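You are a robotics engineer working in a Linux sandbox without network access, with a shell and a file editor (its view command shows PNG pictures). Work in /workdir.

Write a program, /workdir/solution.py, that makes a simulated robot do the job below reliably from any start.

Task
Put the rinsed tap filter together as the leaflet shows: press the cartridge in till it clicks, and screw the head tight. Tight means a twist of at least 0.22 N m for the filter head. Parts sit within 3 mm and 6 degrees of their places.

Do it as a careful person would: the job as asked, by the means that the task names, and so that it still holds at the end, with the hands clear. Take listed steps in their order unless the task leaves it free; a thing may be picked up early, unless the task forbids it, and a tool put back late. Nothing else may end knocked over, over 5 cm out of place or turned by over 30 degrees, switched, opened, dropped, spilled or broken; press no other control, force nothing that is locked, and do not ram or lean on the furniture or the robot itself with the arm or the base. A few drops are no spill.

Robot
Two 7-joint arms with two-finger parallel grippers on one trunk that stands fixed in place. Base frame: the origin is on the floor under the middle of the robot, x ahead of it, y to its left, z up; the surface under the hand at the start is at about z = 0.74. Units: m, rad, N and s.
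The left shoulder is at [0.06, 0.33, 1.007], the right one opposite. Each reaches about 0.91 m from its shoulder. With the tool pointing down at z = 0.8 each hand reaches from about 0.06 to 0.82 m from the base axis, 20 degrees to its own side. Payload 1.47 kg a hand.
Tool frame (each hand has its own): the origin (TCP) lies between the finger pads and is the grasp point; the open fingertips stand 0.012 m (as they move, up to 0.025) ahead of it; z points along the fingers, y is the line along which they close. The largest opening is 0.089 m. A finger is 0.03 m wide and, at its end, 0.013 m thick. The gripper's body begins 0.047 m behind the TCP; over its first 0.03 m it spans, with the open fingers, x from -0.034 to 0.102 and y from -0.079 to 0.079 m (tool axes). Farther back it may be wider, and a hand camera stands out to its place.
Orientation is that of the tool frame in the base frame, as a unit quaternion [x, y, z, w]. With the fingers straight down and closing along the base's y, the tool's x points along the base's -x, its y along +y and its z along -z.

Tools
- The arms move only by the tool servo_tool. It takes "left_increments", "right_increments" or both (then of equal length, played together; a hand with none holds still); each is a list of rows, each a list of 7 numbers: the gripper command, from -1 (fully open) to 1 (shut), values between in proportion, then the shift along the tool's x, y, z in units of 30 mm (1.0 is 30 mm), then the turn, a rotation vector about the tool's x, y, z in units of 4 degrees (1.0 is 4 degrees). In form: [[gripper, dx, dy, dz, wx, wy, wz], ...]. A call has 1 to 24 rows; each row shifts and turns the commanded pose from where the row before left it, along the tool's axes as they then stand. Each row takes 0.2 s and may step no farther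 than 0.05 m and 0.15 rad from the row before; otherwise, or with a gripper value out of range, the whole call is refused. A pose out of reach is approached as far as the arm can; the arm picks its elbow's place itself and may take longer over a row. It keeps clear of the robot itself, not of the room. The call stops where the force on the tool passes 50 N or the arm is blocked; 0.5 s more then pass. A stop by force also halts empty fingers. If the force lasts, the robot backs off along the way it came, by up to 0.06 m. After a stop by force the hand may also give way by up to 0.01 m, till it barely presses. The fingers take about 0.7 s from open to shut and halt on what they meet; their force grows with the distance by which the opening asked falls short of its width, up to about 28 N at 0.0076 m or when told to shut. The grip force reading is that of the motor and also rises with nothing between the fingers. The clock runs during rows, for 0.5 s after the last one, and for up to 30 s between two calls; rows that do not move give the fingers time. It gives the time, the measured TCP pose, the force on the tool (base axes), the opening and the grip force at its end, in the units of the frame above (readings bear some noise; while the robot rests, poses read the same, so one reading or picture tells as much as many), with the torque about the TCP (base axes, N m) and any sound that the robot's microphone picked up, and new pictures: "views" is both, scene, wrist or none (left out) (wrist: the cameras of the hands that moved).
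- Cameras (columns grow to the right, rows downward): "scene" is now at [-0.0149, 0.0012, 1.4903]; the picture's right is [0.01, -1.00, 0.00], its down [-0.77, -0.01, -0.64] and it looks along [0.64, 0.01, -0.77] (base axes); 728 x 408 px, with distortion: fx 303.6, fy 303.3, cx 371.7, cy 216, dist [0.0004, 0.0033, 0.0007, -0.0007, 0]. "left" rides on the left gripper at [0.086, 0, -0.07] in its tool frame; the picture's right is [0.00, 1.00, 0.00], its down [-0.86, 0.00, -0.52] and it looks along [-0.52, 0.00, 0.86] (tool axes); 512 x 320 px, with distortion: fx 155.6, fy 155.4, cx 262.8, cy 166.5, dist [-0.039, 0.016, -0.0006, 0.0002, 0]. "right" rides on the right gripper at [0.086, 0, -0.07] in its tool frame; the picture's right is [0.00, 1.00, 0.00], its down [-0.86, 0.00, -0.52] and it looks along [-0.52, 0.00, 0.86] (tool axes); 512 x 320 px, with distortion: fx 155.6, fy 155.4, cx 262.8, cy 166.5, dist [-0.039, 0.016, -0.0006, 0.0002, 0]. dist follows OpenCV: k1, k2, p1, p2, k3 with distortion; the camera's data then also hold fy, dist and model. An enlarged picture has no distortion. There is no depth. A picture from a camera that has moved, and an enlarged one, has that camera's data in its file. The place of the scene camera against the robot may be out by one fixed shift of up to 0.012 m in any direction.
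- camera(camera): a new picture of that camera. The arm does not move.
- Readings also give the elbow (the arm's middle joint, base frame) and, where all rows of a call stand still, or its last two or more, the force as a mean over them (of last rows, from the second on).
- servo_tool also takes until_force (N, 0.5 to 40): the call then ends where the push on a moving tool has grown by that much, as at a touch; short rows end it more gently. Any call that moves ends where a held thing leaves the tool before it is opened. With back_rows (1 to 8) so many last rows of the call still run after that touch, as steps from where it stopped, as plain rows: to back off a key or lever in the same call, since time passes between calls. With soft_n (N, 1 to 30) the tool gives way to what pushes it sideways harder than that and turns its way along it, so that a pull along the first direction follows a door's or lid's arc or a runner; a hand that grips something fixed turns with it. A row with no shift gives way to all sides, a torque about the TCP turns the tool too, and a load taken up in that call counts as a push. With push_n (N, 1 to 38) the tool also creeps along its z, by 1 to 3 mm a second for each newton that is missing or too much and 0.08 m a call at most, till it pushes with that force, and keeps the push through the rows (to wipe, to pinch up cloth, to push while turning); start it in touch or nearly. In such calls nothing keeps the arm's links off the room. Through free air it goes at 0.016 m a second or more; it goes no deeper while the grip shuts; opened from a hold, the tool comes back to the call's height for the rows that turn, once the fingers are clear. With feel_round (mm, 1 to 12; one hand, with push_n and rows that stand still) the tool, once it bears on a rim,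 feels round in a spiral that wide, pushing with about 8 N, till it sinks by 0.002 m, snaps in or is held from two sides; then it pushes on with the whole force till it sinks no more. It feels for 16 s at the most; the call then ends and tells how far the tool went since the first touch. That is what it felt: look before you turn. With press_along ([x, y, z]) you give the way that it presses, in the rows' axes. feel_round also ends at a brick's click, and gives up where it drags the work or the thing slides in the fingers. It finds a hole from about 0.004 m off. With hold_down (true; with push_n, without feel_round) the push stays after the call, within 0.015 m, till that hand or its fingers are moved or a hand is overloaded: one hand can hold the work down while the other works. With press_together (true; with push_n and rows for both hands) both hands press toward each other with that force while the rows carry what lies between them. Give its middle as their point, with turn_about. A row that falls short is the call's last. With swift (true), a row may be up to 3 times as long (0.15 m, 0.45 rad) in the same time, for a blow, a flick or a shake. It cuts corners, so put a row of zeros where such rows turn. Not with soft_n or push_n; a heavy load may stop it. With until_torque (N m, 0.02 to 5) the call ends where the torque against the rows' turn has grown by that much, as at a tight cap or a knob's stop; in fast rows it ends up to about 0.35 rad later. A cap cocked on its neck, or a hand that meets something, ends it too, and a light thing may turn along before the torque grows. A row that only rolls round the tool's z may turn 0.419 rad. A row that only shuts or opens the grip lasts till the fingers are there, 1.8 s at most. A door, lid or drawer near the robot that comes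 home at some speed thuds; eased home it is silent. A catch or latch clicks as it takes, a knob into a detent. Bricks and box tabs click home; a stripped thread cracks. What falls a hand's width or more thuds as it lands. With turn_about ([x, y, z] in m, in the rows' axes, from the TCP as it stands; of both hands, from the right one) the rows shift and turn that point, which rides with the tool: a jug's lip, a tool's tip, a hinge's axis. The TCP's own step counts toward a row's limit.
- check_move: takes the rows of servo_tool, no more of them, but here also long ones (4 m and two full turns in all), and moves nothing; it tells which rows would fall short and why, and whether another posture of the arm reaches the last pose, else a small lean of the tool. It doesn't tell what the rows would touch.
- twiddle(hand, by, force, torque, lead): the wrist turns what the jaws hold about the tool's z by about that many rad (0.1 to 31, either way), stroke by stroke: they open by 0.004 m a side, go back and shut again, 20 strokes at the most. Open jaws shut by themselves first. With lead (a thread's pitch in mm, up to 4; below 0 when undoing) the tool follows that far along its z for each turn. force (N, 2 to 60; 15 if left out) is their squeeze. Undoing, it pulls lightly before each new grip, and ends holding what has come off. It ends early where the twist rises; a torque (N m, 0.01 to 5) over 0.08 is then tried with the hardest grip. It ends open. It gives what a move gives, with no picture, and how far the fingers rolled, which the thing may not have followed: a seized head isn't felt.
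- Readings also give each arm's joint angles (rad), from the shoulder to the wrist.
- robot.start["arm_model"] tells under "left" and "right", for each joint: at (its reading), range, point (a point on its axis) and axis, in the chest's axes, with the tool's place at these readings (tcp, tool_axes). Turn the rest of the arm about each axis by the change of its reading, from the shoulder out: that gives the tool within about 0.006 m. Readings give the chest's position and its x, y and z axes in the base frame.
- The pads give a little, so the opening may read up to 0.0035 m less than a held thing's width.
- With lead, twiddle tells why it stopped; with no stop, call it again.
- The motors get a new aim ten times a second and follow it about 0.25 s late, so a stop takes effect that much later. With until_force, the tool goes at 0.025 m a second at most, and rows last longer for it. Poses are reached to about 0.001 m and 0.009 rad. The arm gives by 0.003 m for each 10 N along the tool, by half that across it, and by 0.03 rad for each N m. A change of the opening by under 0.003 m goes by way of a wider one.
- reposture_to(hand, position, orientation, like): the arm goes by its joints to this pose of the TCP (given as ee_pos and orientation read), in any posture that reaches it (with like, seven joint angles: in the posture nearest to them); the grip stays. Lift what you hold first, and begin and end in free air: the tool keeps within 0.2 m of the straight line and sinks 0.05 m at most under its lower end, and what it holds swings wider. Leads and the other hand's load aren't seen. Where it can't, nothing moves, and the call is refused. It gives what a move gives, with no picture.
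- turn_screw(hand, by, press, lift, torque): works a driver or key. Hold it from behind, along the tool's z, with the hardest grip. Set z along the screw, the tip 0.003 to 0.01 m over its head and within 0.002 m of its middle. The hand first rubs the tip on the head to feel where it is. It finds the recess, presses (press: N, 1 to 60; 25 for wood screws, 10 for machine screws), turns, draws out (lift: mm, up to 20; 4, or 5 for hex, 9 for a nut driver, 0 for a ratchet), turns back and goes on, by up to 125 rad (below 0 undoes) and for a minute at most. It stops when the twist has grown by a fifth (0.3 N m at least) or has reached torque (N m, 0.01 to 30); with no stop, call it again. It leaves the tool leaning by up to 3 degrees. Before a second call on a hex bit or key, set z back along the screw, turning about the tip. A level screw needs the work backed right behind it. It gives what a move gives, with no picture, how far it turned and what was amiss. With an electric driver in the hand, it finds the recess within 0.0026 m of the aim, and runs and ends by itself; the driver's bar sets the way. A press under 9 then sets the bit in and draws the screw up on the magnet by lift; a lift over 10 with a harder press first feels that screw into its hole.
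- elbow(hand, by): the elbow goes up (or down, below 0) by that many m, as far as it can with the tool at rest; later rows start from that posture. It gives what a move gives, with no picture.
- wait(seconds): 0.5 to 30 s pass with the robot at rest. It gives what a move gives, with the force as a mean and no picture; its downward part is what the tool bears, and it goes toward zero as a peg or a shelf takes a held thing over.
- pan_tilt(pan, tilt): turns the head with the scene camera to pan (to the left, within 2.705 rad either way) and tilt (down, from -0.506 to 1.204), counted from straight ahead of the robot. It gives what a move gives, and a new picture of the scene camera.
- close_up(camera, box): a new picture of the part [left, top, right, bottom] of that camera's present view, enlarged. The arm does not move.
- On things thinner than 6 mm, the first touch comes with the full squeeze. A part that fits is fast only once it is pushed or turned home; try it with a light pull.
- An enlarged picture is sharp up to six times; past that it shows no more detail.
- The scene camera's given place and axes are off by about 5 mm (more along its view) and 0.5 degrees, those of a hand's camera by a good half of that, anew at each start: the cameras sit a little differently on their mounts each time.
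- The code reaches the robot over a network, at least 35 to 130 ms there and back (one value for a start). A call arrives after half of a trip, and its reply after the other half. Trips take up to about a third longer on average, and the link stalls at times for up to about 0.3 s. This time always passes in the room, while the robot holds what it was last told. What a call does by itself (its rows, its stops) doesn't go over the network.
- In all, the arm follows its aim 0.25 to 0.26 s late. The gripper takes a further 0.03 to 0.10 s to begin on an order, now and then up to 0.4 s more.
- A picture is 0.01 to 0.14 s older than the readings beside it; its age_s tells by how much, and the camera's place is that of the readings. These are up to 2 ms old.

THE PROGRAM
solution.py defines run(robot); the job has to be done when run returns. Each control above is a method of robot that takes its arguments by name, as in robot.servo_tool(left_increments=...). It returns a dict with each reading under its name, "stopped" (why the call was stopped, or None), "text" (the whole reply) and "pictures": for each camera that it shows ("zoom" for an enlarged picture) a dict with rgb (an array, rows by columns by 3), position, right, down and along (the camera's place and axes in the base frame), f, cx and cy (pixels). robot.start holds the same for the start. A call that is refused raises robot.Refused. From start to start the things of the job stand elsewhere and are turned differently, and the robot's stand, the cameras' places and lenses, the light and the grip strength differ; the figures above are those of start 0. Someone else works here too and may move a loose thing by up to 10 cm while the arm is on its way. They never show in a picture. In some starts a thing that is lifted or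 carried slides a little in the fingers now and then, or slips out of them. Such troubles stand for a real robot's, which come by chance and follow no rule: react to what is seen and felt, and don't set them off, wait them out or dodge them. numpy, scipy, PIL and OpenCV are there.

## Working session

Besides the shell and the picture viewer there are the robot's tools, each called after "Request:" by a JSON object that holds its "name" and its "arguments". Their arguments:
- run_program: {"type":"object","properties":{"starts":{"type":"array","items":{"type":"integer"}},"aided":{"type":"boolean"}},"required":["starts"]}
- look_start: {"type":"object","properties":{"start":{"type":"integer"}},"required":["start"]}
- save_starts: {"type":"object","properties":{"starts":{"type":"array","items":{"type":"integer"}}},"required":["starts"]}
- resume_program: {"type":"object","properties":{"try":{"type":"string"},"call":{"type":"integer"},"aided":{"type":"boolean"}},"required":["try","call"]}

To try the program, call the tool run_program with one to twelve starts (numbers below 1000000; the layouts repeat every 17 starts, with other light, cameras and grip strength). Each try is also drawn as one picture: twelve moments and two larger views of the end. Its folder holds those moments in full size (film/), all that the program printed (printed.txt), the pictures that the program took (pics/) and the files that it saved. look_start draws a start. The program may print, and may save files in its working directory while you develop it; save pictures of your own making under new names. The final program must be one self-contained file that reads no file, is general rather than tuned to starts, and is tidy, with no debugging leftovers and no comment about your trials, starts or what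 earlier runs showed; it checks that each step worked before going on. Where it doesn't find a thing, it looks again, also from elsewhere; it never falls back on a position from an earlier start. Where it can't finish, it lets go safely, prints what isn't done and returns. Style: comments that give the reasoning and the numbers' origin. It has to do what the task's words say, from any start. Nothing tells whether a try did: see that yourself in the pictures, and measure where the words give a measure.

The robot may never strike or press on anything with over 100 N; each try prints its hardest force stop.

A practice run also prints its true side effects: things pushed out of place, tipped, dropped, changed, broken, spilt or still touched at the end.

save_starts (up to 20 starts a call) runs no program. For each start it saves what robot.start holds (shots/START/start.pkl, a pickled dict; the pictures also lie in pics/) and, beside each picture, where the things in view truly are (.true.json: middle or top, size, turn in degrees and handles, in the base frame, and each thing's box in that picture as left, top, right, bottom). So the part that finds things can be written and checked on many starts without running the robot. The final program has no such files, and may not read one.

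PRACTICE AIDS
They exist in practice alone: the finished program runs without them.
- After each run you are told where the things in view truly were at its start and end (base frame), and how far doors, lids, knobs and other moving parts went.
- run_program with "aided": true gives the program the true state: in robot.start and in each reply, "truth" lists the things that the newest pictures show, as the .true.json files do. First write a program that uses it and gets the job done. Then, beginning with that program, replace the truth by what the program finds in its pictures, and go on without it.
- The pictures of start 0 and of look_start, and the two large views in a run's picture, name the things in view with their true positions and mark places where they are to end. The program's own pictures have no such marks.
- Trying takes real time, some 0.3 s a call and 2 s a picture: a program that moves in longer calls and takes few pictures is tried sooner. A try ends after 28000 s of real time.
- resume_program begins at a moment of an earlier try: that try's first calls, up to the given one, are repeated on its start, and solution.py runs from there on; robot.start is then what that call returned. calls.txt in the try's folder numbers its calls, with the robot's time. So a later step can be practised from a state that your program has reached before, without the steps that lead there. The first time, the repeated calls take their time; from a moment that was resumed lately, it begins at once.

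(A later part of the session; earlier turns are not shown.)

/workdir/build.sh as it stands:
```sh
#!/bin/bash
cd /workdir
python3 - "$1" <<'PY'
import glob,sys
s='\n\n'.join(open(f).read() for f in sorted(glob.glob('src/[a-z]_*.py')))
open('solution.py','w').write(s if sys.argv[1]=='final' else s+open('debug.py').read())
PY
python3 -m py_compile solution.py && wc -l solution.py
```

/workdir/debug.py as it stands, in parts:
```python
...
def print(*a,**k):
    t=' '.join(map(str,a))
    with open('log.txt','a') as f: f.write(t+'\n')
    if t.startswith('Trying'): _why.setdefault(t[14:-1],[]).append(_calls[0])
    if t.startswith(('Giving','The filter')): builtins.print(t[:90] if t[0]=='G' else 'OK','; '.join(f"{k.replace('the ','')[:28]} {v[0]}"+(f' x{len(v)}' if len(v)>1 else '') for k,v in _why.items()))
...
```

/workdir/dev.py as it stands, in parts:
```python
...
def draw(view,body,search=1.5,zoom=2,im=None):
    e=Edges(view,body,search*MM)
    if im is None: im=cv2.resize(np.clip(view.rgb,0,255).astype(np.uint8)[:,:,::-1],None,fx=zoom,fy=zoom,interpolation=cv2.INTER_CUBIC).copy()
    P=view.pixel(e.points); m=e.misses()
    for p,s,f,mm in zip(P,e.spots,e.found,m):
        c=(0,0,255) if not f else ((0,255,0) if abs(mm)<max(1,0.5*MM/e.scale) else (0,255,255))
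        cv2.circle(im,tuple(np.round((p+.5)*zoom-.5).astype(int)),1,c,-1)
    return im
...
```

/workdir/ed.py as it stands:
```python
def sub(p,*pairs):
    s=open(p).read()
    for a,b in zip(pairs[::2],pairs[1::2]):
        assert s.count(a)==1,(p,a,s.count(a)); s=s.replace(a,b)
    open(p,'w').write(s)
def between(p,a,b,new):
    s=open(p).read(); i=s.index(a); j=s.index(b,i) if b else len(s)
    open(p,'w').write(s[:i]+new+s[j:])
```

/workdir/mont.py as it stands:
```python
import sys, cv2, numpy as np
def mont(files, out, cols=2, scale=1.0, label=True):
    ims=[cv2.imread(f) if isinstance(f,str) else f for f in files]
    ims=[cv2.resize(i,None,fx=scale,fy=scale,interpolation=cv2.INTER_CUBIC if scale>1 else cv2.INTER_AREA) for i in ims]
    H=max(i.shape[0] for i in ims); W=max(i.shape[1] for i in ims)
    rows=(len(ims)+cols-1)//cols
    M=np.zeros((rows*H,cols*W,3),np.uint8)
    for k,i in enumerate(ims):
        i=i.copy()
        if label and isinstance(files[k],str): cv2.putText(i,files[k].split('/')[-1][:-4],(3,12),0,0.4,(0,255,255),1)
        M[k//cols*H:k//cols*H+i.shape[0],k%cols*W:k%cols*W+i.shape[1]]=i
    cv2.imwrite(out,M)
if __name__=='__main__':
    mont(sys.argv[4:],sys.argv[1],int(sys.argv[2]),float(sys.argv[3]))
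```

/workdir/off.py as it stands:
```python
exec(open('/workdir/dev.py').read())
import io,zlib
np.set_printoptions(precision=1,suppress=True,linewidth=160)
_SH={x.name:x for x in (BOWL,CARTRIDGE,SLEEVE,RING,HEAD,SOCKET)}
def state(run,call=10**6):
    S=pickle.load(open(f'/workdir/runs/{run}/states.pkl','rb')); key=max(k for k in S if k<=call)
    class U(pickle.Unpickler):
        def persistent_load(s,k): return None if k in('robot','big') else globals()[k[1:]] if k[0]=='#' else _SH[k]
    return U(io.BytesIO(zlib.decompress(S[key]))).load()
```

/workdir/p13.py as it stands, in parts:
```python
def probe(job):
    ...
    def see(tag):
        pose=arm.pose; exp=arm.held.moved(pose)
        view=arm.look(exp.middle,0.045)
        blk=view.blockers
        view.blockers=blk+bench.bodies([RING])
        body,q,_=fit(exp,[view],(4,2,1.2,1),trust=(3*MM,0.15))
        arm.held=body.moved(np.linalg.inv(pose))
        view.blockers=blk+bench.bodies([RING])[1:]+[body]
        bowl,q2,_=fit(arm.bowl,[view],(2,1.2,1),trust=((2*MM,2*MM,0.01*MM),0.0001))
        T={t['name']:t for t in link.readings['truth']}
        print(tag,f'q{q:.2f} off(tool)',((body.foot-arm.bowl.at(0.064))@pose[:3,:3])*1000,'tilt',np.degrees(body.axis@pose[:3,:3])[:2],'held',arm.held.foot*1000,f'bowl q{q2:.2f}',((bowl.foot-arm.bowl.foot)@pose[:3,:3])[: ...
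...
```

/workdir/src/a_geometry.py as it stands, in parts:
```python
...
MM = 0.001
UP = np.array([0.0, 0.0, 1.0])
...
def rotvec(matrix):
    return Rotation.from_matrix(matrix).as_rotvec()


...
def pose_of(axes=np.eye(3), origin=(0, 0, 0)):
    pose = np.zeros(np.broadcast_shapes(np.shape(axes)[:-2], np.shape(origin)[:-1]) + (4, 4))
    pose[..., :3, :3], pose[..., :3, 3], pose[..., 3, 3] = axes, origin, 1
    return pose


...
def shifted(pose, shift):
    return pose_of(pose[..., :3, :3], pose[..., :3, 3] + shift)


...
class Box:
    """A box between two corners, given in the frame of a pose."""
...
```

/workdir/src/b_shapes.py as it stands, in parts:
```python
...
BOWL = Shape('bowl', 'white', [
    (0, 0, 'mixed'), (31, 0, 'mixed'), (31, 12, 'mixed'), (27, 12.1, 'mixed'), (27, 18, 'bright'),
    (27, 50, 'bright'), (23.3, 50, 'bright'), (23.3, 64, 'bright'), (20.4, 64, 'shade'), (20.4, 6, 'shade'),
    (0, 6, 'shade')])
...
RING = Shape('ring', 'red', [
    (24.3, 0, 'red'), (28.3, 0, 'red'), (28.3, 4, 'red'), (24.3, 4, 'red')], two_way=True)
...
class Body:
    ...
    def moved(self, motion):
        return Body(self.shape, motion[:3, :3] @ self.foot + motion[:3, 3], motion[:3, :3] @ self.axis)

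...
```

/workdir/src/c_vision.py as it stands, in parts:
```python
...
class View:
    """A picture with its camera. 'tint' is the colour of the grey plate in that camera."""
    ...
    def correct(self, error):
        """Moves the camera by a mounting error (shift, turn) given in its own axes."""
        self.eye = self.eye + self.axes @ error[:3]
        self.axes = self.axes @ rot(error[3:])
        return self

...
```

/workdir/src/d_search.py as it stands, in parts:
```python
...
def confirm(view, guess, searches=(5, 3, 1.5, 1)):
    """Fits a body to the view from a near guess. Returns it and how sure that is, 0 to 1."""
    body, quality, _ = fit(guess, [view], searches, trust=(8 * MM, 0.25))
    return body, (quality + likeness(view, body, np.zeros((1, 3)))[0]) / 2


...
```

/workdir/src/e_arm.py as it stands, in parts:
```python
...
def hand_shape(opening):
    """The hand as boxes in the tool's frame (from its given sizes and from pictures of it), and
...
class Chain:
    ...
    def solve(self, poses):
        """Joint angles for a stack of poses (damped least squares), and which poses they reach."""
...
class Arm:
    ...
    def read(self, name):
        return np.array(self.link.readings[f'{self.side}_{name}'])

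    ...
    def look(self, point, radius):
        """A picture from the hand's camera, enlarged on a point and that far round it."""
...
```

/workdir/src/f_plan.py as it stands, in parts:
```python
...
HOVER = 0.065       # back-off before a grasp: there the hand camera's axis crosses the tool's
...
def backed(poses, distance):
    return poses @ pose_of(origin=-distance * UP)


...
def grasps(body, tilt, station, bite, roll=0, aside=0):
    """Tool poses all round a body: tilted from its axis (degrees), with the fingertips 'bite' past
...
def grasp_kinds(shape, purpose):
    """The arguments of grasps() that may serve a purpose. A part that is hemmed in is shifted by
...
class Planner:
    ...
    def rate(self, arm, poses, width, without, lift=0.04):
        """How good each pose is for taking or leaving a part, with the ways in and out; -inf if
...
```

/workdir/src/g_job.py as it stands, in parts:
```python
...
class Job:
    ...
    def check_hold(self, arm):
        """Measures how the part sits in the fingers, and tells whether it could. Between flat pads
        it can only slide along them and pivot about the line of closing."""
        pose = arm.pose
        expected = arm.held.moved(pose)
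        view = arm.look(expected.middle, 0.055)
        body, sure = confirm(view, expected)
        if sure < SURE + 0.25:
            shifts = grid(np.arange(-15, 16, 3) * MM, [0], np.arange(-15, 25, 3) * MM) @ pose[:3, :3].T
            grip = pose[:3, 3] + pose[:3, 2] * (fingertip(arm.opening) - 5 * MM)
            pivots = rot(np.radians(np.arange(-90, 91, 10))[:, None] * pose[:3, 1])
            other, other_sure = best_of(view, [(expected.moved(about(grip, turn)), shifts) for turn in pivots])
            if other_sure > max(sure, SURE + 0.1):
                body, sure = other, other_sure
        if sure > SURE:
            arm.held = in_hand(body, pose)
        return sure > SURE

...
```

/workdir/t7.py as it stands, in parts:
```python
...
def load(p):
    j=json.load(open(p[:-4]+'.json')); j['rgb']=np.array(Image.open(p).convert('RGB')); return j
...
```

```bash
cd /workdir; for f in runs/03[0-9]_start*/log.txt; do awk -v f=$f '/took/{p=$4} /DELIVER/{d=$4} / hold /{ if (p=="sleeve" && d=="fit") print substr(f,6,13), $0}' $f; done | sed 's/\[[0-9]* [0-9]*s\] hold//; s/truetilt.*//' | cut -c1-150
```

```text
032_start10/l  [0.91] foot [-0.5 -0.6 86. ] axis [ 0.2 -0.8] moved [-0.  -0.9  0.3] 0.7  ERR[ 0.3  1.2 -1.9] 
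032_start11/l  [0.87] foot [ 0.9  0.6 84.7] axis [-0.3  0.2] moved [ 0.5  0.8 -0.4] 0.4  ERR[ 1.5 -0.6  0.2] 
032_start12/l  [0.72, 0.72, 0.73, 0.5] foot [ 0.4  0.9 86.5] axis [-0.5 -0.5] moved [-0.   0.2  0.7] 0.6  ERR[-0.1 -0.3 -1.2] 
032_start13/l  [0.88] foot [-1.  -1.3 84.4] axis [ 0.  -0.1] moved [-0.5 -0.1  0.3] 0.1  ERR[0.2 0.8 0.2] 
032_start14/l  [0.84] foot [-0.8  0.8 84.2] axis [-0.3 -1.5] moved [-0.7 -0.3 -0.3] 1.2  ERR[0.2 1.  0.5] 
032_start15/l  [0.88] foot [-0.  -0.7 85.4] axis [0.2 0.4] moved [-0.2 -0.1  0.6] 0.2  ERR[-1.1  0.2  0.9] 
032_start16/l  [0.79] foot [-1.1  0.5 85.7] axis [ 0.1 -0.5] moved [ 0.1 -0.4  0.7] 0.6  ERR[ 0.1 -0.4 -0.8] 
032_start9/lo  [0.85] foot [-0.2 -0.5 85.5] axis [-0.1  0.8] moved [ 0.2  0.2 -0. ] 0.7  ERR[ 1.2 -1.1 -0.7] 
033_start102/  [0.86] foot [ 1.5  1.9 85.1] axis [-0.6 -0.8] moved [-0.3  1.2  0.2] 0.8  ERR[-0.3 -1.1 -0.6] 
033_start103/  [0.82] foot [-1.2 -0.6 89.3] axis [ 0.2 -0.3] moved [-0.7 -0.2  2.7] 0.2  ERR[-0.7  0.8 -4.2] 
033_start103/  [0.86] foot [ 1.2 -0.4 85.5] axis [-0.6 -0.2] moved [ 1.9  0.2 -3.8] 0.8  ERR[ 0.3  1.1 -0.5] 
033_start104/  [0.88] foot [-0.8 -0.4 85. ] axis [-0.1  0.1] moved [-0.3  0.1 -0.3] 0.2  ERR[ 1.  -0.5  0.6] 
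033_start105/  [0.88] foot [-0.2  0.2 86.6] axis [-0.6  0.3] moved [-1.   0.2  1.1] 0.6  ERR[ 0.2 -0.5 -1.4] 
033_start106/  [0.82] foot [-1.   0.6 85.9] axis [ 0.2 -0.3] moved [ 0.   0.8 -0.6] 0.5  ERR[-0.6  0.7 -0.1] 
033_start107/  [0.85] foot [-1.2 -0.4 86.3] axis [0.3 0.5] moved [-0.3  0.4  0.5] 0.5  ERR[ 0.1  0.4 -1.2] 
033_start108/  [0.86] foot [-1.5  0.9 88.5] axis [-0.2  0.3] moved [-1.5  0.9  3.5] 0.5  ERR[-0.3 -0.8 -3.4] 
033_start108/  [0.85] foot [ 0.3  0.9 86.1] axis [-1.2  0.4] moved [ 1.1  0.  -2.5] 1.0  ERR[ 0.8 -0.9 -1.7] 
033_start109/  [0.74, 0.6, 0.68, 0.52] foot [ 1.   1.3 85.1] axis [-0.5 -0.7] moved [ 0.9  0.8 -0.6] 1.0  ERR[ 1.6  0.3 -0.4] 
033_start110/  [0.87] foot [ 0.9 -0.8 84.8] axis [-0.4 -0.1] moved [ 0.2 -0.  -0.1] 0.4  ERR[ 0.3  0.9 -0.7] 
033_start111/  [0.87] foot [-0.3  0.6 85. ] axis [ 0.  -0.7] moved [-0.3 -0.8 -0.3] 0.4  ERR[ 0.6 -0.5 -0.1] 
033_start113/  [0.85] foot [-0.5 -0.7 86. ] axis [-0.5  0.2] moved [-0.7 -0.1  0.6] 0.4  ERR[-0.8  0.3  0.4] 
036_start114/  [0.88] foot [-1.9 -0.2 85.5] axis [ 0.  -0.7] moved [-1.1 -0.5  0. ] 0.9  ERR[0.5 1.1 0.4] 
036_start117/  [0.73, 0.74, 0.74, 0.55] foot [-1.5  0.1 85.7] axis [ 0.5 -0.6] moved [-0.7  0.2  0.6] 0.7  ERR[ 0.1  0.2 -0.7] 
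036_start119/  [0.85] foot [-0.3 -0.6 85.1] axis [ 0.2 -0.8] moved [-0.1 -0.9 -0.3] 0.9  ERR[ 0.6  1.1 -1. ] 
036_start119/  [0.86] foot [ 0.2  0.1 85.3] axis [-0.1 -0.7] moved [0.3 0.8 0.2] 0.3  ERR[ 0.2  0.6 -1.6] 
036_start121/  [0.8] foot [-2.3 -0.4 87.8] axis [ 0.  -0.3] moved [-1.9 -0.3  2.5] 0.2  ERR[-0.2  0.8 -3. ] 
038_start115/  [0.77] foot [ 1.   0.2 85.7] axis [-0.2  0.6] moved [-0.4  0.6 -0.1] 0.5  ERR[ 0.1 -0.7 -0.4] 
038_start116/  [0.8] foot [ 0.5 -0.4 85.4] axis [-0.4  1. ] moved [ 0.2  1.  -0.2] 1.1  ERR[ 0.8 -1.7 -0.5] 
038_start117/  [0.86] foot [-0.1  1.1 86.1] axis [-0.5  0.4] moved [-0.4  1.3  0.6] 0.3  ERR[-0.2 -1.1 -0.8] 
038_start120/  [0.82] foot [-0.6  0.6 89.5] axis [ 0.7 -0.2] moved [-1.1  0.4  4.2] 0.4  ERR[-1.1 -1.3 -3.5] 
038_start122/  [0.81] foot [-0.5  0.8 86.4] axis [-0.6 -1.1] moved [-0.2 -0.7  0.6] 0.9  ERR[ 0.3  0.4 -0.3] 
038_start123/  [0.85] foot [ 0.3 -0.3 84.3] axis [-0.4 -1. ] moved [ 0.1 -1.  -0.6] 1.1  ERR[1.2 0.9 0. ] 
038_start123/  [0.81] foot [-3.1 -0.4 84.3] axis [ 2.5 -1. ] moved [-1.7 -0.2  0.1] 2.8  ERR[ 1.4  0.1 -0.6] 
038_start123/  [0.81] foot [-5.9  0.5 83.8] axis [ 5.2 -1.3] moved [-1.1  0.7 -0.4] 2.7  ERR[ 1.1  0.2 -0.2] 
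039_start204/  [0.73, 0.63, 0.5, 0.73] foot [ 0.2  0.2 86.5] axis [-0.3 -0.4] moved [ 0.4 -1.3  0.5] 0.4  ERR[-0.7  0.3 -1.2] 
039_start205/  [0.68, 0.75, 0.76, 0.41] foot [-2.3  1.1 90.8] axis [-1.1 -0.5] moved [-3.   1.3  5.2] 1.5  ERR[-1.6 -1.7 -5.8] 
039_start205/  [0.8] foot [ 0.8  0.5 85.3] axis [ 0.1 -0.3] moved [ 3.9 -0.4 -5.5] 1.2  ERR[ 1.2 -1.  -0.6] 
039_start205/  [0.69, 0.67, 0.67, 0.5] foot [ 0.7  1.4 84.8] axis [ 0.2 -0.5] moved [-0.1  0.8 -0.5] 0.2  ERR[ 1.2 -0.6  0.3] 
039_start206/  [0.81] foot [-0.6 -0.6 86.6] axis [-0.4 -0.2] moved [-1.  -0.1  0.6] 0.4  ERR[0.2 0.6 0.3] 
039_start210/  [0.88] foot [-0.3 -0.9 86.1] axis [-0.4 -0.1] moved [-0.2 -0.1  0.3] 0.5  ERR[ 0.6  1.1 -1.3] 
039_start216/  [0.82] foot [-0.  -0.2 86. ] axis [-0.4  0.7] moved [ 0.   0.  -0.2] 0.7  ERR[-0.1 -1.5 -0.1] 
039_start217/  [0.91] foot [-0.8  0.2 85.7] axis [ 0.4 -0. ] moved [-0.6 -0.3  0.1] 0.1  ERR[-0.9  1.   0.4] 
039_start218/  [0.88] foot [-0.7  1.7 86.1] axis [-0.2 -0.3] moved [-0.5  1.   0.8] 0.6  ERR[-1.2 -0.7 -0.7] 
039_start219/  [0.81] foot [-0.8 -0.3 89.2] axis [0.1 0.2] moved [-1.1  0.9  3.9] 0.1  ERR[-0.9  1.1 -4. ] 
039_start219/  [0.88] foot [-0.4  1.2 86.3] axis [ 0.2 -0.5] moved [ 0.5  1.1 -3. ] 0.6  ERR[-0.5 -0.5 -0.7] 
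039_start220/  [0.83] foot [-1.4 -0.6 88.7] axis [-0.2  0. ] moved [-1.8 -0.9  4. ] 0.3  ERR[-0.8  0.4 -4.5] 
039_start220/  [0.88] foot [ 0.2 -0.7 85.3] axis [-0.5  0.2] moved [ 1.4 -0.1 -3.5] 0.3  ERR[ 0.7  0.6 -1. ] 
```

```bash
cd /workdir; ls runs/039_start220/pics | grep -E "^1(26|38)"; python3 mont.py /tmp/m.png 2 1.4 runs/039_start220/pics/138_zoom.png runs/039_start219/pics/108_zoom.png runs/039_start205/pics/171_zoom.png runs/039_start205/pics/174_zoom.png
```

```text
[ WARN:0@0.015] global loadsave.cpp:275 findDecoder imread_('runs/039_start220/pics/138_zoom.png'): can't open/read file: check file path/integrity
[ WARN:0@0.015] global loadsave.cpp:275 findDecoder imread_('runs/039_start219/pics/108_zoom.png'): can't open/read file: check file path/integrity
[ WARN:0@0.015] global loadsave.cpp:275 findDecoder imread_('runs/039_start205/pics/171_zoom.png'): can't open/read file: check file path/integrity
[ WARN:0@0.015] global loadsave.cpp:275 findDecoder imread_('runs/039_start205/pics/174_zoom.png'): can't open/read file: check file path/integrity
Traceback (most recent call last):
  File "/workdir/mont.py", line 14, in <module>
    mont(sys.argv[4:],sys.argv[1],int(sys.argv[2]),float(sys.argv[3]))
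    ~~~~^^^^^^^^^^^^^^^^^^^^^^^^^^^^^^^^^^^^^^^^^^^^^^^^^^^^^^^^^^^^^^
  File "/workdir/mont.py", line 4, in mont
    ims=[cv2.resize(i,None,fx=scale,fy=scale,interpolation=cv2.INTER_CUBIC if scale>1 else cv2.INTER_AREA) for i in ims]
         ~~~~~~~~~~^^^^^^^^^^^^^^^^^^^^^^^^^^^^^^^^^^^^^^^^^^^^^^^^^^^^^^^^^^^^^^^^^^^^^^^^^^^^^^^^^^^^^^^
cv2.error: OpenCV(4.12.0) /io/opencv/modules/imgproc/src/resize.cpp:4208: error: (-215:Assertion failed) !ssize.empty() in function 'resize'
```

```bash
cd /workdir; for r in 039_start220 039_start219 039_start205 033_start103; do ls runs/$r/pics | grep png | tr '\n' ' '; echo; done; cat resume.py; cat cont.py; cat p15.py; grep -n "" runs/039_start220/calls.txt | sed -n '133,141p'
```

```text
000_left.png 000_right.png 000_scene.png 004_scene.png 005_zoom.png 006_zoom.png 010_zoom.png 014_zoom.png 018_zoom.png 021_zoom.png 025_zoom.png 035_zoom.png 039_zoom.png 043_zoom.png 046_zoom.png 050_zoom.png 055_zoom.png 061_zoom.png 072_zoom.png 079_zoom.png 084_zoom.png 095_zoom.png 117_zoom.png 120_zoom.png 123_zoom.png 127_zoom.png 139_zoom.png 147_zoom.png 153_zoom.png 166_zoom.png 201_zoom.png 219_zoom.png 222_zoom.png 225_zoom.png 229_zoom.png 243_zoom.png 257_zoom.png 260_zoom.png 262_zoom.png 267_zoom.png 275_zoom.png 281_zoom.png 285_zoom.png 296_zoom.png 309_zoom.png 312_zoom.png 330_zoom.png 333_zoom.png 
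000_left.png 000_right.png 000_scene.png 004_scene.png 005_zoom.png 006_zoom.png 010_zoom.png 014_zoom.png 017_zoom.png 021_zoom.png 025_zoom.png 035_zoom.png 039_zoom.png 043_zoom.png 046_zoom.png 050_zoom.png 054_zoom.png 059_zoom.png 069_zoom.png 086_zoom.png 090_zoom.png 092_zoom.png 099_zoom.png 113_zoom.png 119_zoom.png 123_zoom.png 132_zoom.png 190_zoom.png 208_zoom.png 212_zoom.png 215_zoom.png 220_zoom.png 234_zoom.png 254_zoom.png 257_zoom.png 259_zoom.png 264_zoom.png 273_zoom.png 288_zoom.png 291_zoom.png 310_zoom.png 313_zoom.png 
000_left.png 000_right.png 000_scene.png 004_scene.png 005_zoom.png 006_zoom.png 010_zoom.png 014_zoom.png 017_zoom.png 021_zoom.png 025_zoom.png 035_zoom.png 039_zoom.png 042_zoom.png 046_zoom.png 050_zoom.png 055_zoom.png 060_zoom.png 070_zoom.png 086_zoom.png 090_zoom.png 092_zoom.png 097_zoom.png 108_zoom.png 115_zoom.png 121_zoom.png 130_zoom.png 133_zoom.png 136_zoom.png 166_zoom.png 169_zoom.png 172_zoom.png 176_zoom.png 190_zoom.png 198_zoom.png 201_zoom.png 205_zoom.png 208_zoom.png 211_zoom.png 215_zoom.png 218_zoom.png 221_zoom.png 225_zoom.png 228_zoom.png 231_zoom.png 234_zoom.png 238_zoom.png 241_zoom.png 244_zoom.png 248_zoom.png 251_zoom.png 254_zoom.png 257_zoom.png 261_zoom.png 264_zoom.png 267_zoom.png 270_zoom.png 274_zoom.png 277_zoom.png 280_zoom.png 283_zoom.png 287_zoom.png 290_zoom.png 293_zoom.png 296_zoom.png 
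000_left.png 000_right.png 000_scene.png 004_scene.png 005_zoom.png 006_zoom.png 010_zoom.png 014_zoom.png 017_zoom.png 021_zoom.png 025_zoom.png 035_zoom.png 039_zoom.png 043_zoom.png 046_zoom.png 050_zoom.png 055_zoom.png 056_scene.png 060_right.png 065_zoom.png 079_zoom.png 096_zoom.png 100_zoom.png 102_zoom.png 107_zoom.png 119_zoom.png 126_zoom.png 132_zoom.png 142_zoom.png 177_zoom.png 216_zoom.png 219_zoom.png 221_zoom.png 226_zoom.png 239_zoom.png 256_zoom.png 259_zoom.png 261_zoom.png 266_zoom.png 275_zoom.png 291_zoom.png 294_zoom.png 317_zoom.png 320_zoom.png 
import sys,pickle,base64,glob,os
run,call,probe=sys.argv[1],int(sys.argv[2]),sys.argv[3]
S=pickle.load(open(glob.glob(f'runs/{run}*/states.pkl')[0],'rb'))
key=max(k for k in S if k<=call); print('state',key,'of',sorted(S))
os.system('./build.sh')
open('solution.py','a').write(f"\nRESUME=({base64.b64encode(S[key])!r},{call})\n"+open(probe).read())
def probe(job):
    job.catches=0
    job.assemble()
    for arm in job.arms: job.park(arm)
def probe(job):
    np.set_printoptions(precision=2)
    arm=job.arms[1]; link=job.link
    def T(tag):
        r=link.call('wait',seconds=0.6); m=arm.read('moment'); 
        keys={k:v for k,v in r.items() if k.startswith('left_mean')}
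        link.call('camera',camera='left'); print(tag,'roll',np.degrees(np.arctan2(*arm.pose[1::-1,0])).round(1),'M',m,keys,[(t['centre'],t['yaw']) for t in link.readings['truth'] if t['name'] in('filter head','filter bowl')])
    print(arm.opening); T('open')
    arm.grip(0); T('shut')
    for i in range(2):
        r=arm.servo(np.tile([0,0,0,0,0,0.02],(20,1)),until_torque=0.35); T(r['stopped'])
        arm.grip(0.064); T('open'); arm.grip(0)
    for i in range(14):
        r=arm.servo(np.tile([0,0,0,0,0,-0.02],(1,1))); T('back')
133:133 251.6 s servo_tool
134:134 252.6 s servo_tool
135:135 253.8 s servo_tool
136:136 257.7 s servo_tool
137:137 258.8 s wait
138:138 258.9 s close_up
139:139 259.9 s servo_tool
140:140 260.6 s servo_tool
141:141 261.4 s servo_tool
```

```bash
cd /workdir; cat >> off.py <<'EOF'
import json,re
def picture(run,call):
    calls=[int(l.split()[0]) for l in open(f'/workdir/runs/{run}/calls.txt') if l.split()[-1]=='close_up']
    files=sorted(glob.glob(f'/workdir/runs/{run}/pics/*_zoom.png'))
    assert len(calls)==len(files),(len(calls),len(files))
    f=files[calls.index(call)]
    d=json.load(open(f[:-3]+'json')); d['rgb']=cv2.imread(f)[:,:,::-1]
    return d,f
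EOF
python3 - <<'EOF'
exec(open('/workdir/off.py').read())
d,f=picture('039_start220',138); print(f,{k:v for k,v in d.items() if k!='rgb'})
print(picture('039_start219',108)[1],picture('039_start205',174)[1])
EOF
```

```text
/workdir/runs/039_start220/pics/166_zoom.png {'position': [0.7392, -0.039, 1.0069], 'right': [0.2337, -0.9723, -0.0026], 'down': [-0.8291, -0.2007, 0.5218], 'along': [-0.5079, -0.1198, -0.8531], 'f': 403.7, 'cx': 259.6, 'cy': 117.1, 'age_s': 0.04}
/workdir/runs/039_start219/pics/132_zoom.png /workdir/runs/039_start205/pics/205_zoom.png
```

```bash
cd /workdir; cat > t10.py <<'EOF'
exec(open('/workdir/off.py').read())
def holds(pattern,part=None):
    for lg in sorted(glob.glob(f'/workdir/runs/{pattern}/log.txt')):
        run=lg.split('/')[-2]; p=None; first=False
        for l in open(lg):
            w=l.split()
            if len(w)<4: continue
            if w[2]=='took': p=w[3]; first=True
            if w[2]=='DELIVER': d=w[3]
            if w[2]=='hold' and first:
                first=False
                if part and p!=part: continue
                call=int(w[0][1:])
                try: job=state(run,call); pic,f=picture(run,call)
                except Exception as e: continue
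                arm=next((a for a in job.arms if a.held),None)
                if arm is None: continue
                v=View(pic,arm.tint); pose=pose_of(v.axes,v.eye)@np.linalg.inv(arm.mount); v.correct(arm.mount_error)
                op=float(l.split('open')[1].split()[0])
                v.blockers=[Box(b.low-0.5*MM,b.high+0.5*MM,pose) for b in hand_shape(op)[0][:6]]
                yield run,call,d,v,pose,arm.held,l
if __name__=='__main__':
    ims=[]
    for pat in ('039_start220','039_start219','039_start217'):
        for run,call,d,v,pose,held,l in holds(pat,'sleeve'):
            if d!='fit': continue
            e=held.moved(pose); b,s=confirm(v,e)
            print(run,call,(b.moved(np.linalg.inv(pose)).middle-held.middle)*1000,s)
            for ss in ((3,1.5,1),(2,1.5,1)):
                b2,s2=confirm(v,e,ss); print('   ',ss,(b2.moved(np.linalg.inv(pose)).middle-held.middle)*1000,s2)
            ims.append(np.hstack([draw(v,e,5,2)[:,250:800],draw(v,b,1,2)[:,250:800]]))
    cv2.imwrite('/tmp/m.png',np.vstack(ims))
EOF
python3 t10.py
```

```text
039_start220 138 [ 1.5  1.5 -3.4] 0.8143034934997558
    (3, 1.5, 1) [ 1.5  1.5 -3.4] 0.8143239974975586
    (2, 1.5, 1) [ 1.5  1.5 -3.4] 0.8142926454544067
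039_start219 108 [ 2.5 -0.5 -3.7] 0.8310935324014619
    (3, 1.5, 1) [ 2.5 -0.5 -3.7] 0.8272518938363984
    (2, 1.5, 1) [ 2.5 -0.5 -3.7] 0.8245747891756204
039_start217 110 [2.9 0.7 0.9] 0.9087284409817848
    (3, 1.5, 1) [2.9 0.7 1. ] 0.9087853634175453
    (2, 1.5, 1) [2.9 0.7 1. ] 0.906206514285161
```

View /tmp/m.png

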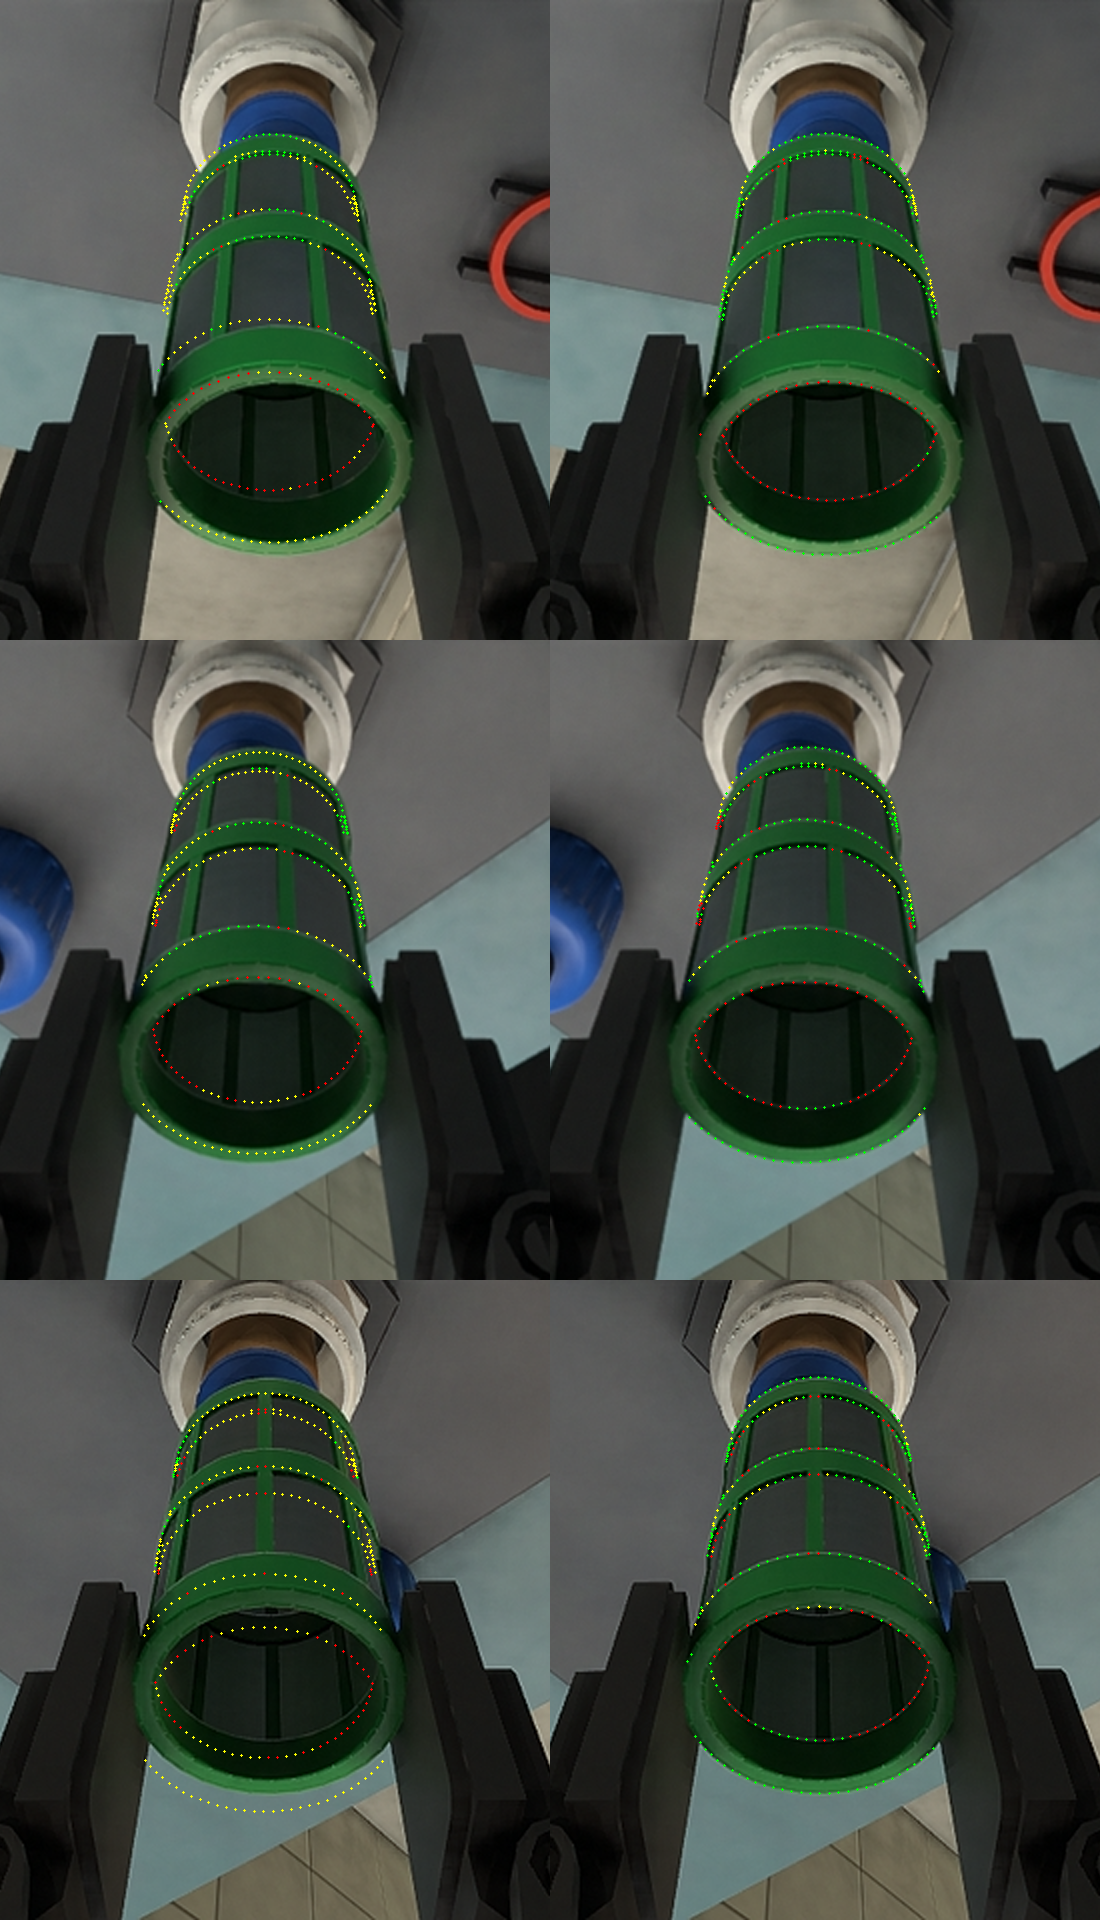

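```bash
cd /workdir; cat > t11.py <<'EOF'
exec(open('/workdir/off.py').read())
np.set_printoptions(precision=2)
for run,call in (('039_start220',138),('039_start219',108),('039_start217',110)):
    job=state(run,call); pic,f=picture(run,call)
    arm=next(a for a in job.arms if a.held)
    print(job.link.readings['time'],{k:v for k,v in job.link.readings['pictures']['zoom'].items() if k!='rgb'}); print({k:v for k,v in pic.items() if k!='rgb'})
    v=View(pic); pose=pose_of(v.axes,v.eye)@np.linalg.inv(arm.mount)
    d=np.linalg.inv(arm.pose)@pose; print(d[:3,3]*1000,np.degrees(rotvec(d[:3,:3])),arm.held.foot*1000, arm.mount_error*1000)
EOF
python3 t11.py
```

```text
258.8 {'position': array([ 0.74, -0.04,  1.01]), 'right': array([ 0.23, -0.97, -0.  ]), 'down': array([-0.83, -0.2 ,  0.52]), 'along': array([-0.51, -0.12, -0.85]), 'f': 403.7, 'cx': 259.6, 'cy': 117.1, 'age_s': 0.04}
{'position': [0.7392, -0.039, 1.0069], 'right': [0.2337, -0.9723, -0.0026], 'down': [-0.8291, -0.2007, 0.5218], 'along': [-0.5079, -0.1198, -0.8531], 'f': 403.7, 'cx': 259.6, 'cy': 117.1, 'age_s': 0.04}
[-0.16 -1.72  0.  ] [-0.2   0.05  0.  ] [-1.43 -0.58 88.75] [-0.72 -1.33  0.57  2.47 -2.88  4.59]
203.8 {'position': array([ 0.62, -0.17,  1.01]), 'right': array([-0.66, -0.75,  0.  ]), 'down': array([-0.64,  0.57,  0.52]), 'along': array([-0.39,  0.34, -0.86]), 'f': 407.0, 'cx': 258.2, 'cy': 115.4, 'age_s': 0.096}
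{'position': [0.6158, -0.169, 1.0088], 'right': [-0.6642, -0.7476, 0.0007], 'down': [-0.6404, 0.5693, 0.5155], 'along': [-0.3857, 0.342, -0.8569], 'f': 407.0, 'cx': 258.2, 'cy': 115.4, 'age_s': 0.096}
[-1.45  1.44 -0.07] [ 0.19 -0.1   0.02] [-0.79 -0.3  89.22] [ 1.47  2.53  0.22  2.87  1.31 -0.38]
205.4 {'position': array([ 0.62, -0.06,  1.  ]), 'right': array([-0.63, -0.77, -0.  ]), 'down': array([-0.66,  0.54,  0.52]), 'along': array([-0.4 ,  0.33, -0.86]), 'f': 420.6, 'cx': 258.3, 'cy': 116.8, 'age_s': 0.041}
{'position': [0.6175, -0.0646, 1.0043], 'right': [-0.6347, -0.7728, -0.0034], 'down': [-0.6629, 0.5422, 0.5164], 'along': [-0.3972, 0.33, -0.8564], 'f': 420.6, 'cx': 258.3, 'cy': 116.8, 'age_s': 0.041}
[-2.55 -0.48 -0.65] [-0.09 -0.33  0.  ] [-0.79  0.17 85.69] [ 0.24  3.96 -2.29 -0.31 -2.93  3.27]
```

```bash
cd /workdir; python3 - <<'EOF'
from ed import *
sub('t10.py',"try: job=state(run,call); pic,f=picture(run,call)","try: job=state(run,call); pic,f=picture(run,call); job0=state(run,call-1)",
"if arm is None: continue","if arm is None or job.link.readings['time']==job0.link.readings['time']: continue\n                held=next(a for a in job0.arms if a.held).held",
"pose=pose_of(v.axes,v.eye)@np.linalg.inv(arm.mount); ","pose=arm.pose; ","pose,arm.held,l","pose,held,l,job")
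sub('t10.py',"pose,held,l in holds","pose,held,l,job in holds")
EOF
python3 t10.py
```

```text
039_start220 138 [-0.4 -0.9  0.6] 0.8214238586316582
    (3, 1.5, 1) [-0.4 -0.9  0.6] 0.8291033419943947
    (2, 1.5, 1) [-0.4 -0.9  0.6] 0.8252969491117783
039_start219 108 [-0.1  1.6  0.1] 0.821378422337909
    (3, 1.5, 1) [-0.1  1.7  0.1] 0.822373306292754
    (2, 1.5, 1) [-0.1  1.6  0.1] 0.8125598334349119
039_start217 110 [-0.5  0.   0.4] 0.909114096053811
    (3, 1.5, 1) [-0.5  0.   0.4] 0.9091417526089868
    (2, 1.5, 1) [-0.5  0.   0.4] 0.9089879428231439
```

View /tmp/m.png

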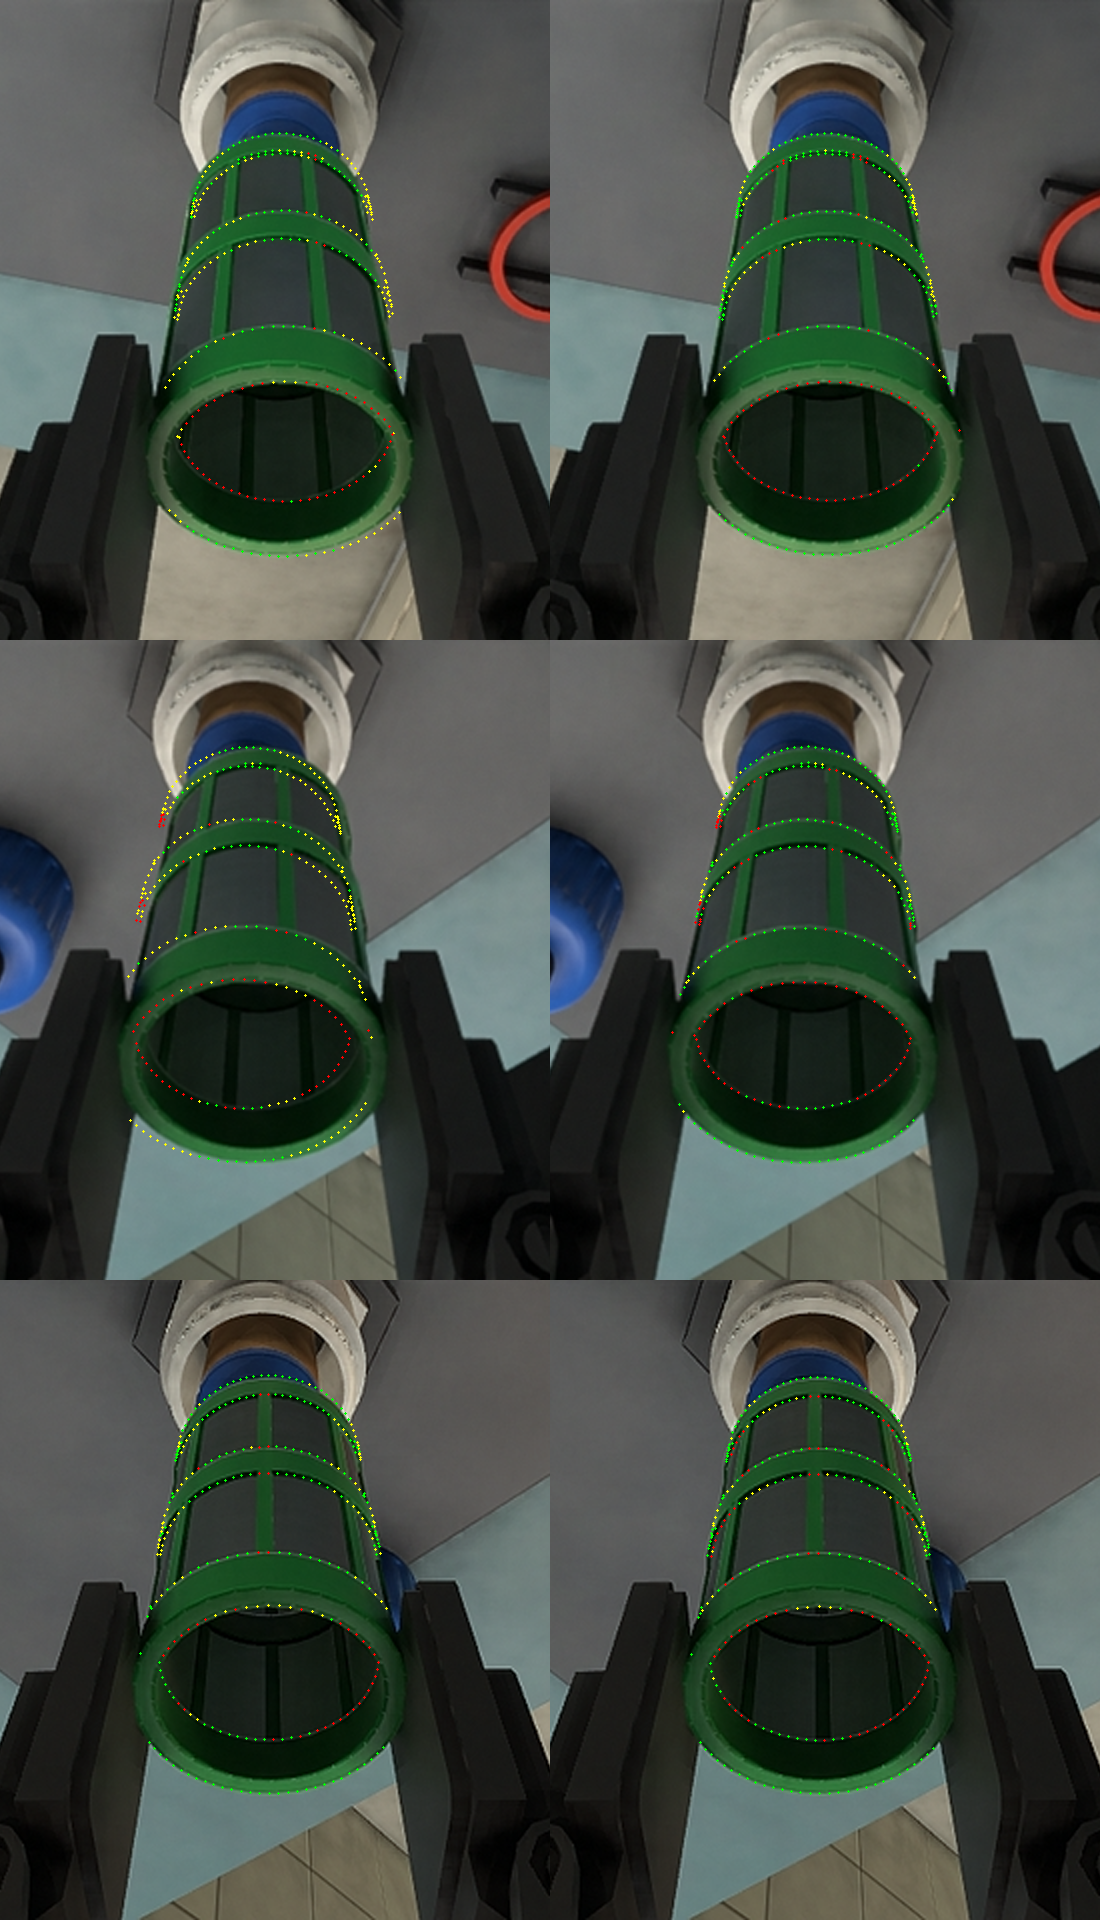

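```bash
cd /workdir; cat > t12.py <<'EOF'
src=open('/workdir/t10.py').read().split("if __name__")[0]; exec(src)
rng=np.random.default_rng(0)
for pat in ('039_start220','039_start219','039_start205'):
    for run,call,d,v,pose,held,l,job in holds(pat,'sleeve'):
        if d!='fit': continue
        print(l.strip()); print(held.foot*1000)
        for i in range(8):
            e=held.moved(pose).shifted(rng.normal(0,0.3*MM,3)); b,s=confirm(v,e)
            print('   ',(b.moved(np.linalg.inv(pose)).middle-held.middle)*1000,round(s,2),end='')
        print()
        print([ (k,type(x).__name__) for k,x in job.link.readings['pictures']['zoom'].items()])
EOF
python3 t12.py
```

```text
[138 259s] hold [0.83] foot [-1.4 -0.6 88.7] axis [-0.2  0. ] moved [-1.8 -0.9  4. ] 0.3  ERR[-0.8  0.4 -4.5] truetilt 0 open 0.038 27.6
[ 0.5  0.5 84.8]
    [-0.4 -0.9  0.6] 0.82    [-0.4 -0.9  0.5] 0.82    [-0.4 -0.9  0.5] 0.82    [-0.4 -0.9  0.6] 0.82    [-0.4 -0.9  0.6] 0.82    [-0.4 -0.9  0.5] 0.82    [-0.4 -0.9  0.6] 0.82    [-0.4 -0.9  0.6] 0.83
[('position', 'ndarray'), ('right', 'ndarray'), ('down', 'ndarray'), ('along', 'ndarray'), ('f', 'float'), ('cx', 'float'), ('cy', 'float'), ('age_s', 'float'), ('rgb', 'NoneType')]
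[108 204s] hold [0.81] foot [-0.8 -0.3 89.2] axis [0.1 0.2] moved [-1.1  0.9  3.9] 0.1  ERR[-0.9  1.1 -4. ] truetilt 0 open 0.038 28.1
[ 0.3 -1.1 85.4]
    [-0.1  1.6  0.1] 0.82    [-0.1  1.6  0.1] 0.82    [-0.1  1.6  0.1] 0.82    [-0.1  1.6  0.1] 0.82    [-0.1  1.6  0.1] 0.82    [-0.1  1.6  0.1] 0.81    [-0.1  1.6  0.1] 0.81    [-0.1  1.6  0.1] 0.82
[('position', 'ndarray'), ('right', 'ndarray'), ('down', 'ndarray'), ('along', 'ndarray'), ('f', 'float'), ('cx', 'float'), ('cy', 'float'), ('age_s', 'float'), ('rgb', 'NoneType')]
```

```bash
cd /workdir; python3 - <<'EOF'
from ed import *
sub('src/g_job.py',"""        pose = arm.pose
        expected = arm.held.moved(pose)
        view = arm.look(expected.middle, 0.055)
""","""        view = arm.look(arm.held.moved(arm.pose).middle, 0.055)
        pose = arm.pose     # only now is the arm at rest
        expected = arm.held.moved(pose)
""")
EOF
cat > t8.py <<'EOF'
exec(open('/workdir/off.py').read())
job=state('039_start205',174)
P=job.planner; b=job.bench
body=b.parts[RING]; print(body.middle*1000,body.axis,b.bowl.foot*1000)
for kind in grasp_kinds(RING,'fit'):
  poses=grasps(body,*kind)
  for a in job.arms[:1]:
    print(kind,len(poses),'reach',a.chain.solve(poses)[1].sum(),a.chain.solve(backed(poses,HOVER))[1].sum(),a.chain.solve(shifted(poses,0.04*UP))[1].sum())
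    r=P.rate(a,poses,0.0566,[RING,BOWL]); print(a.side,r*1000)
EOF
python3 t8.py; python3 mont.py /tmp/m.png 2 1.4 runs/039_start205/pics/190_zoom.png runs/039_start205/pics/198_zoom.png runs/039_start205/pics/201_zoom.png runs/039_start205/pics/205_zoom.png
```

```text
[655.7 -61.2 808.6] [ 0.3 -0.1  1. ] [655.5 -60.8 749.1]
[0. 0. 0. 0. 0.] 24 reach 20 0 0
right [-inf -inf -inf -inf -inf -inf -inf -inf -inf -inf -inf -inf -inf -inf -inf -inf -inf -inf -inf -inf -inf -inf -inf -inf]
[0. 0. 0. 0. 0.] 24 reach 20 0 0
right [-inf -inf -inf -inf -inf -inf -inf -inf -inf -inf -inf -inf -inf -inf -inf -inf -inf -inf -inf -inf -inf -inf -inf -inf]
```

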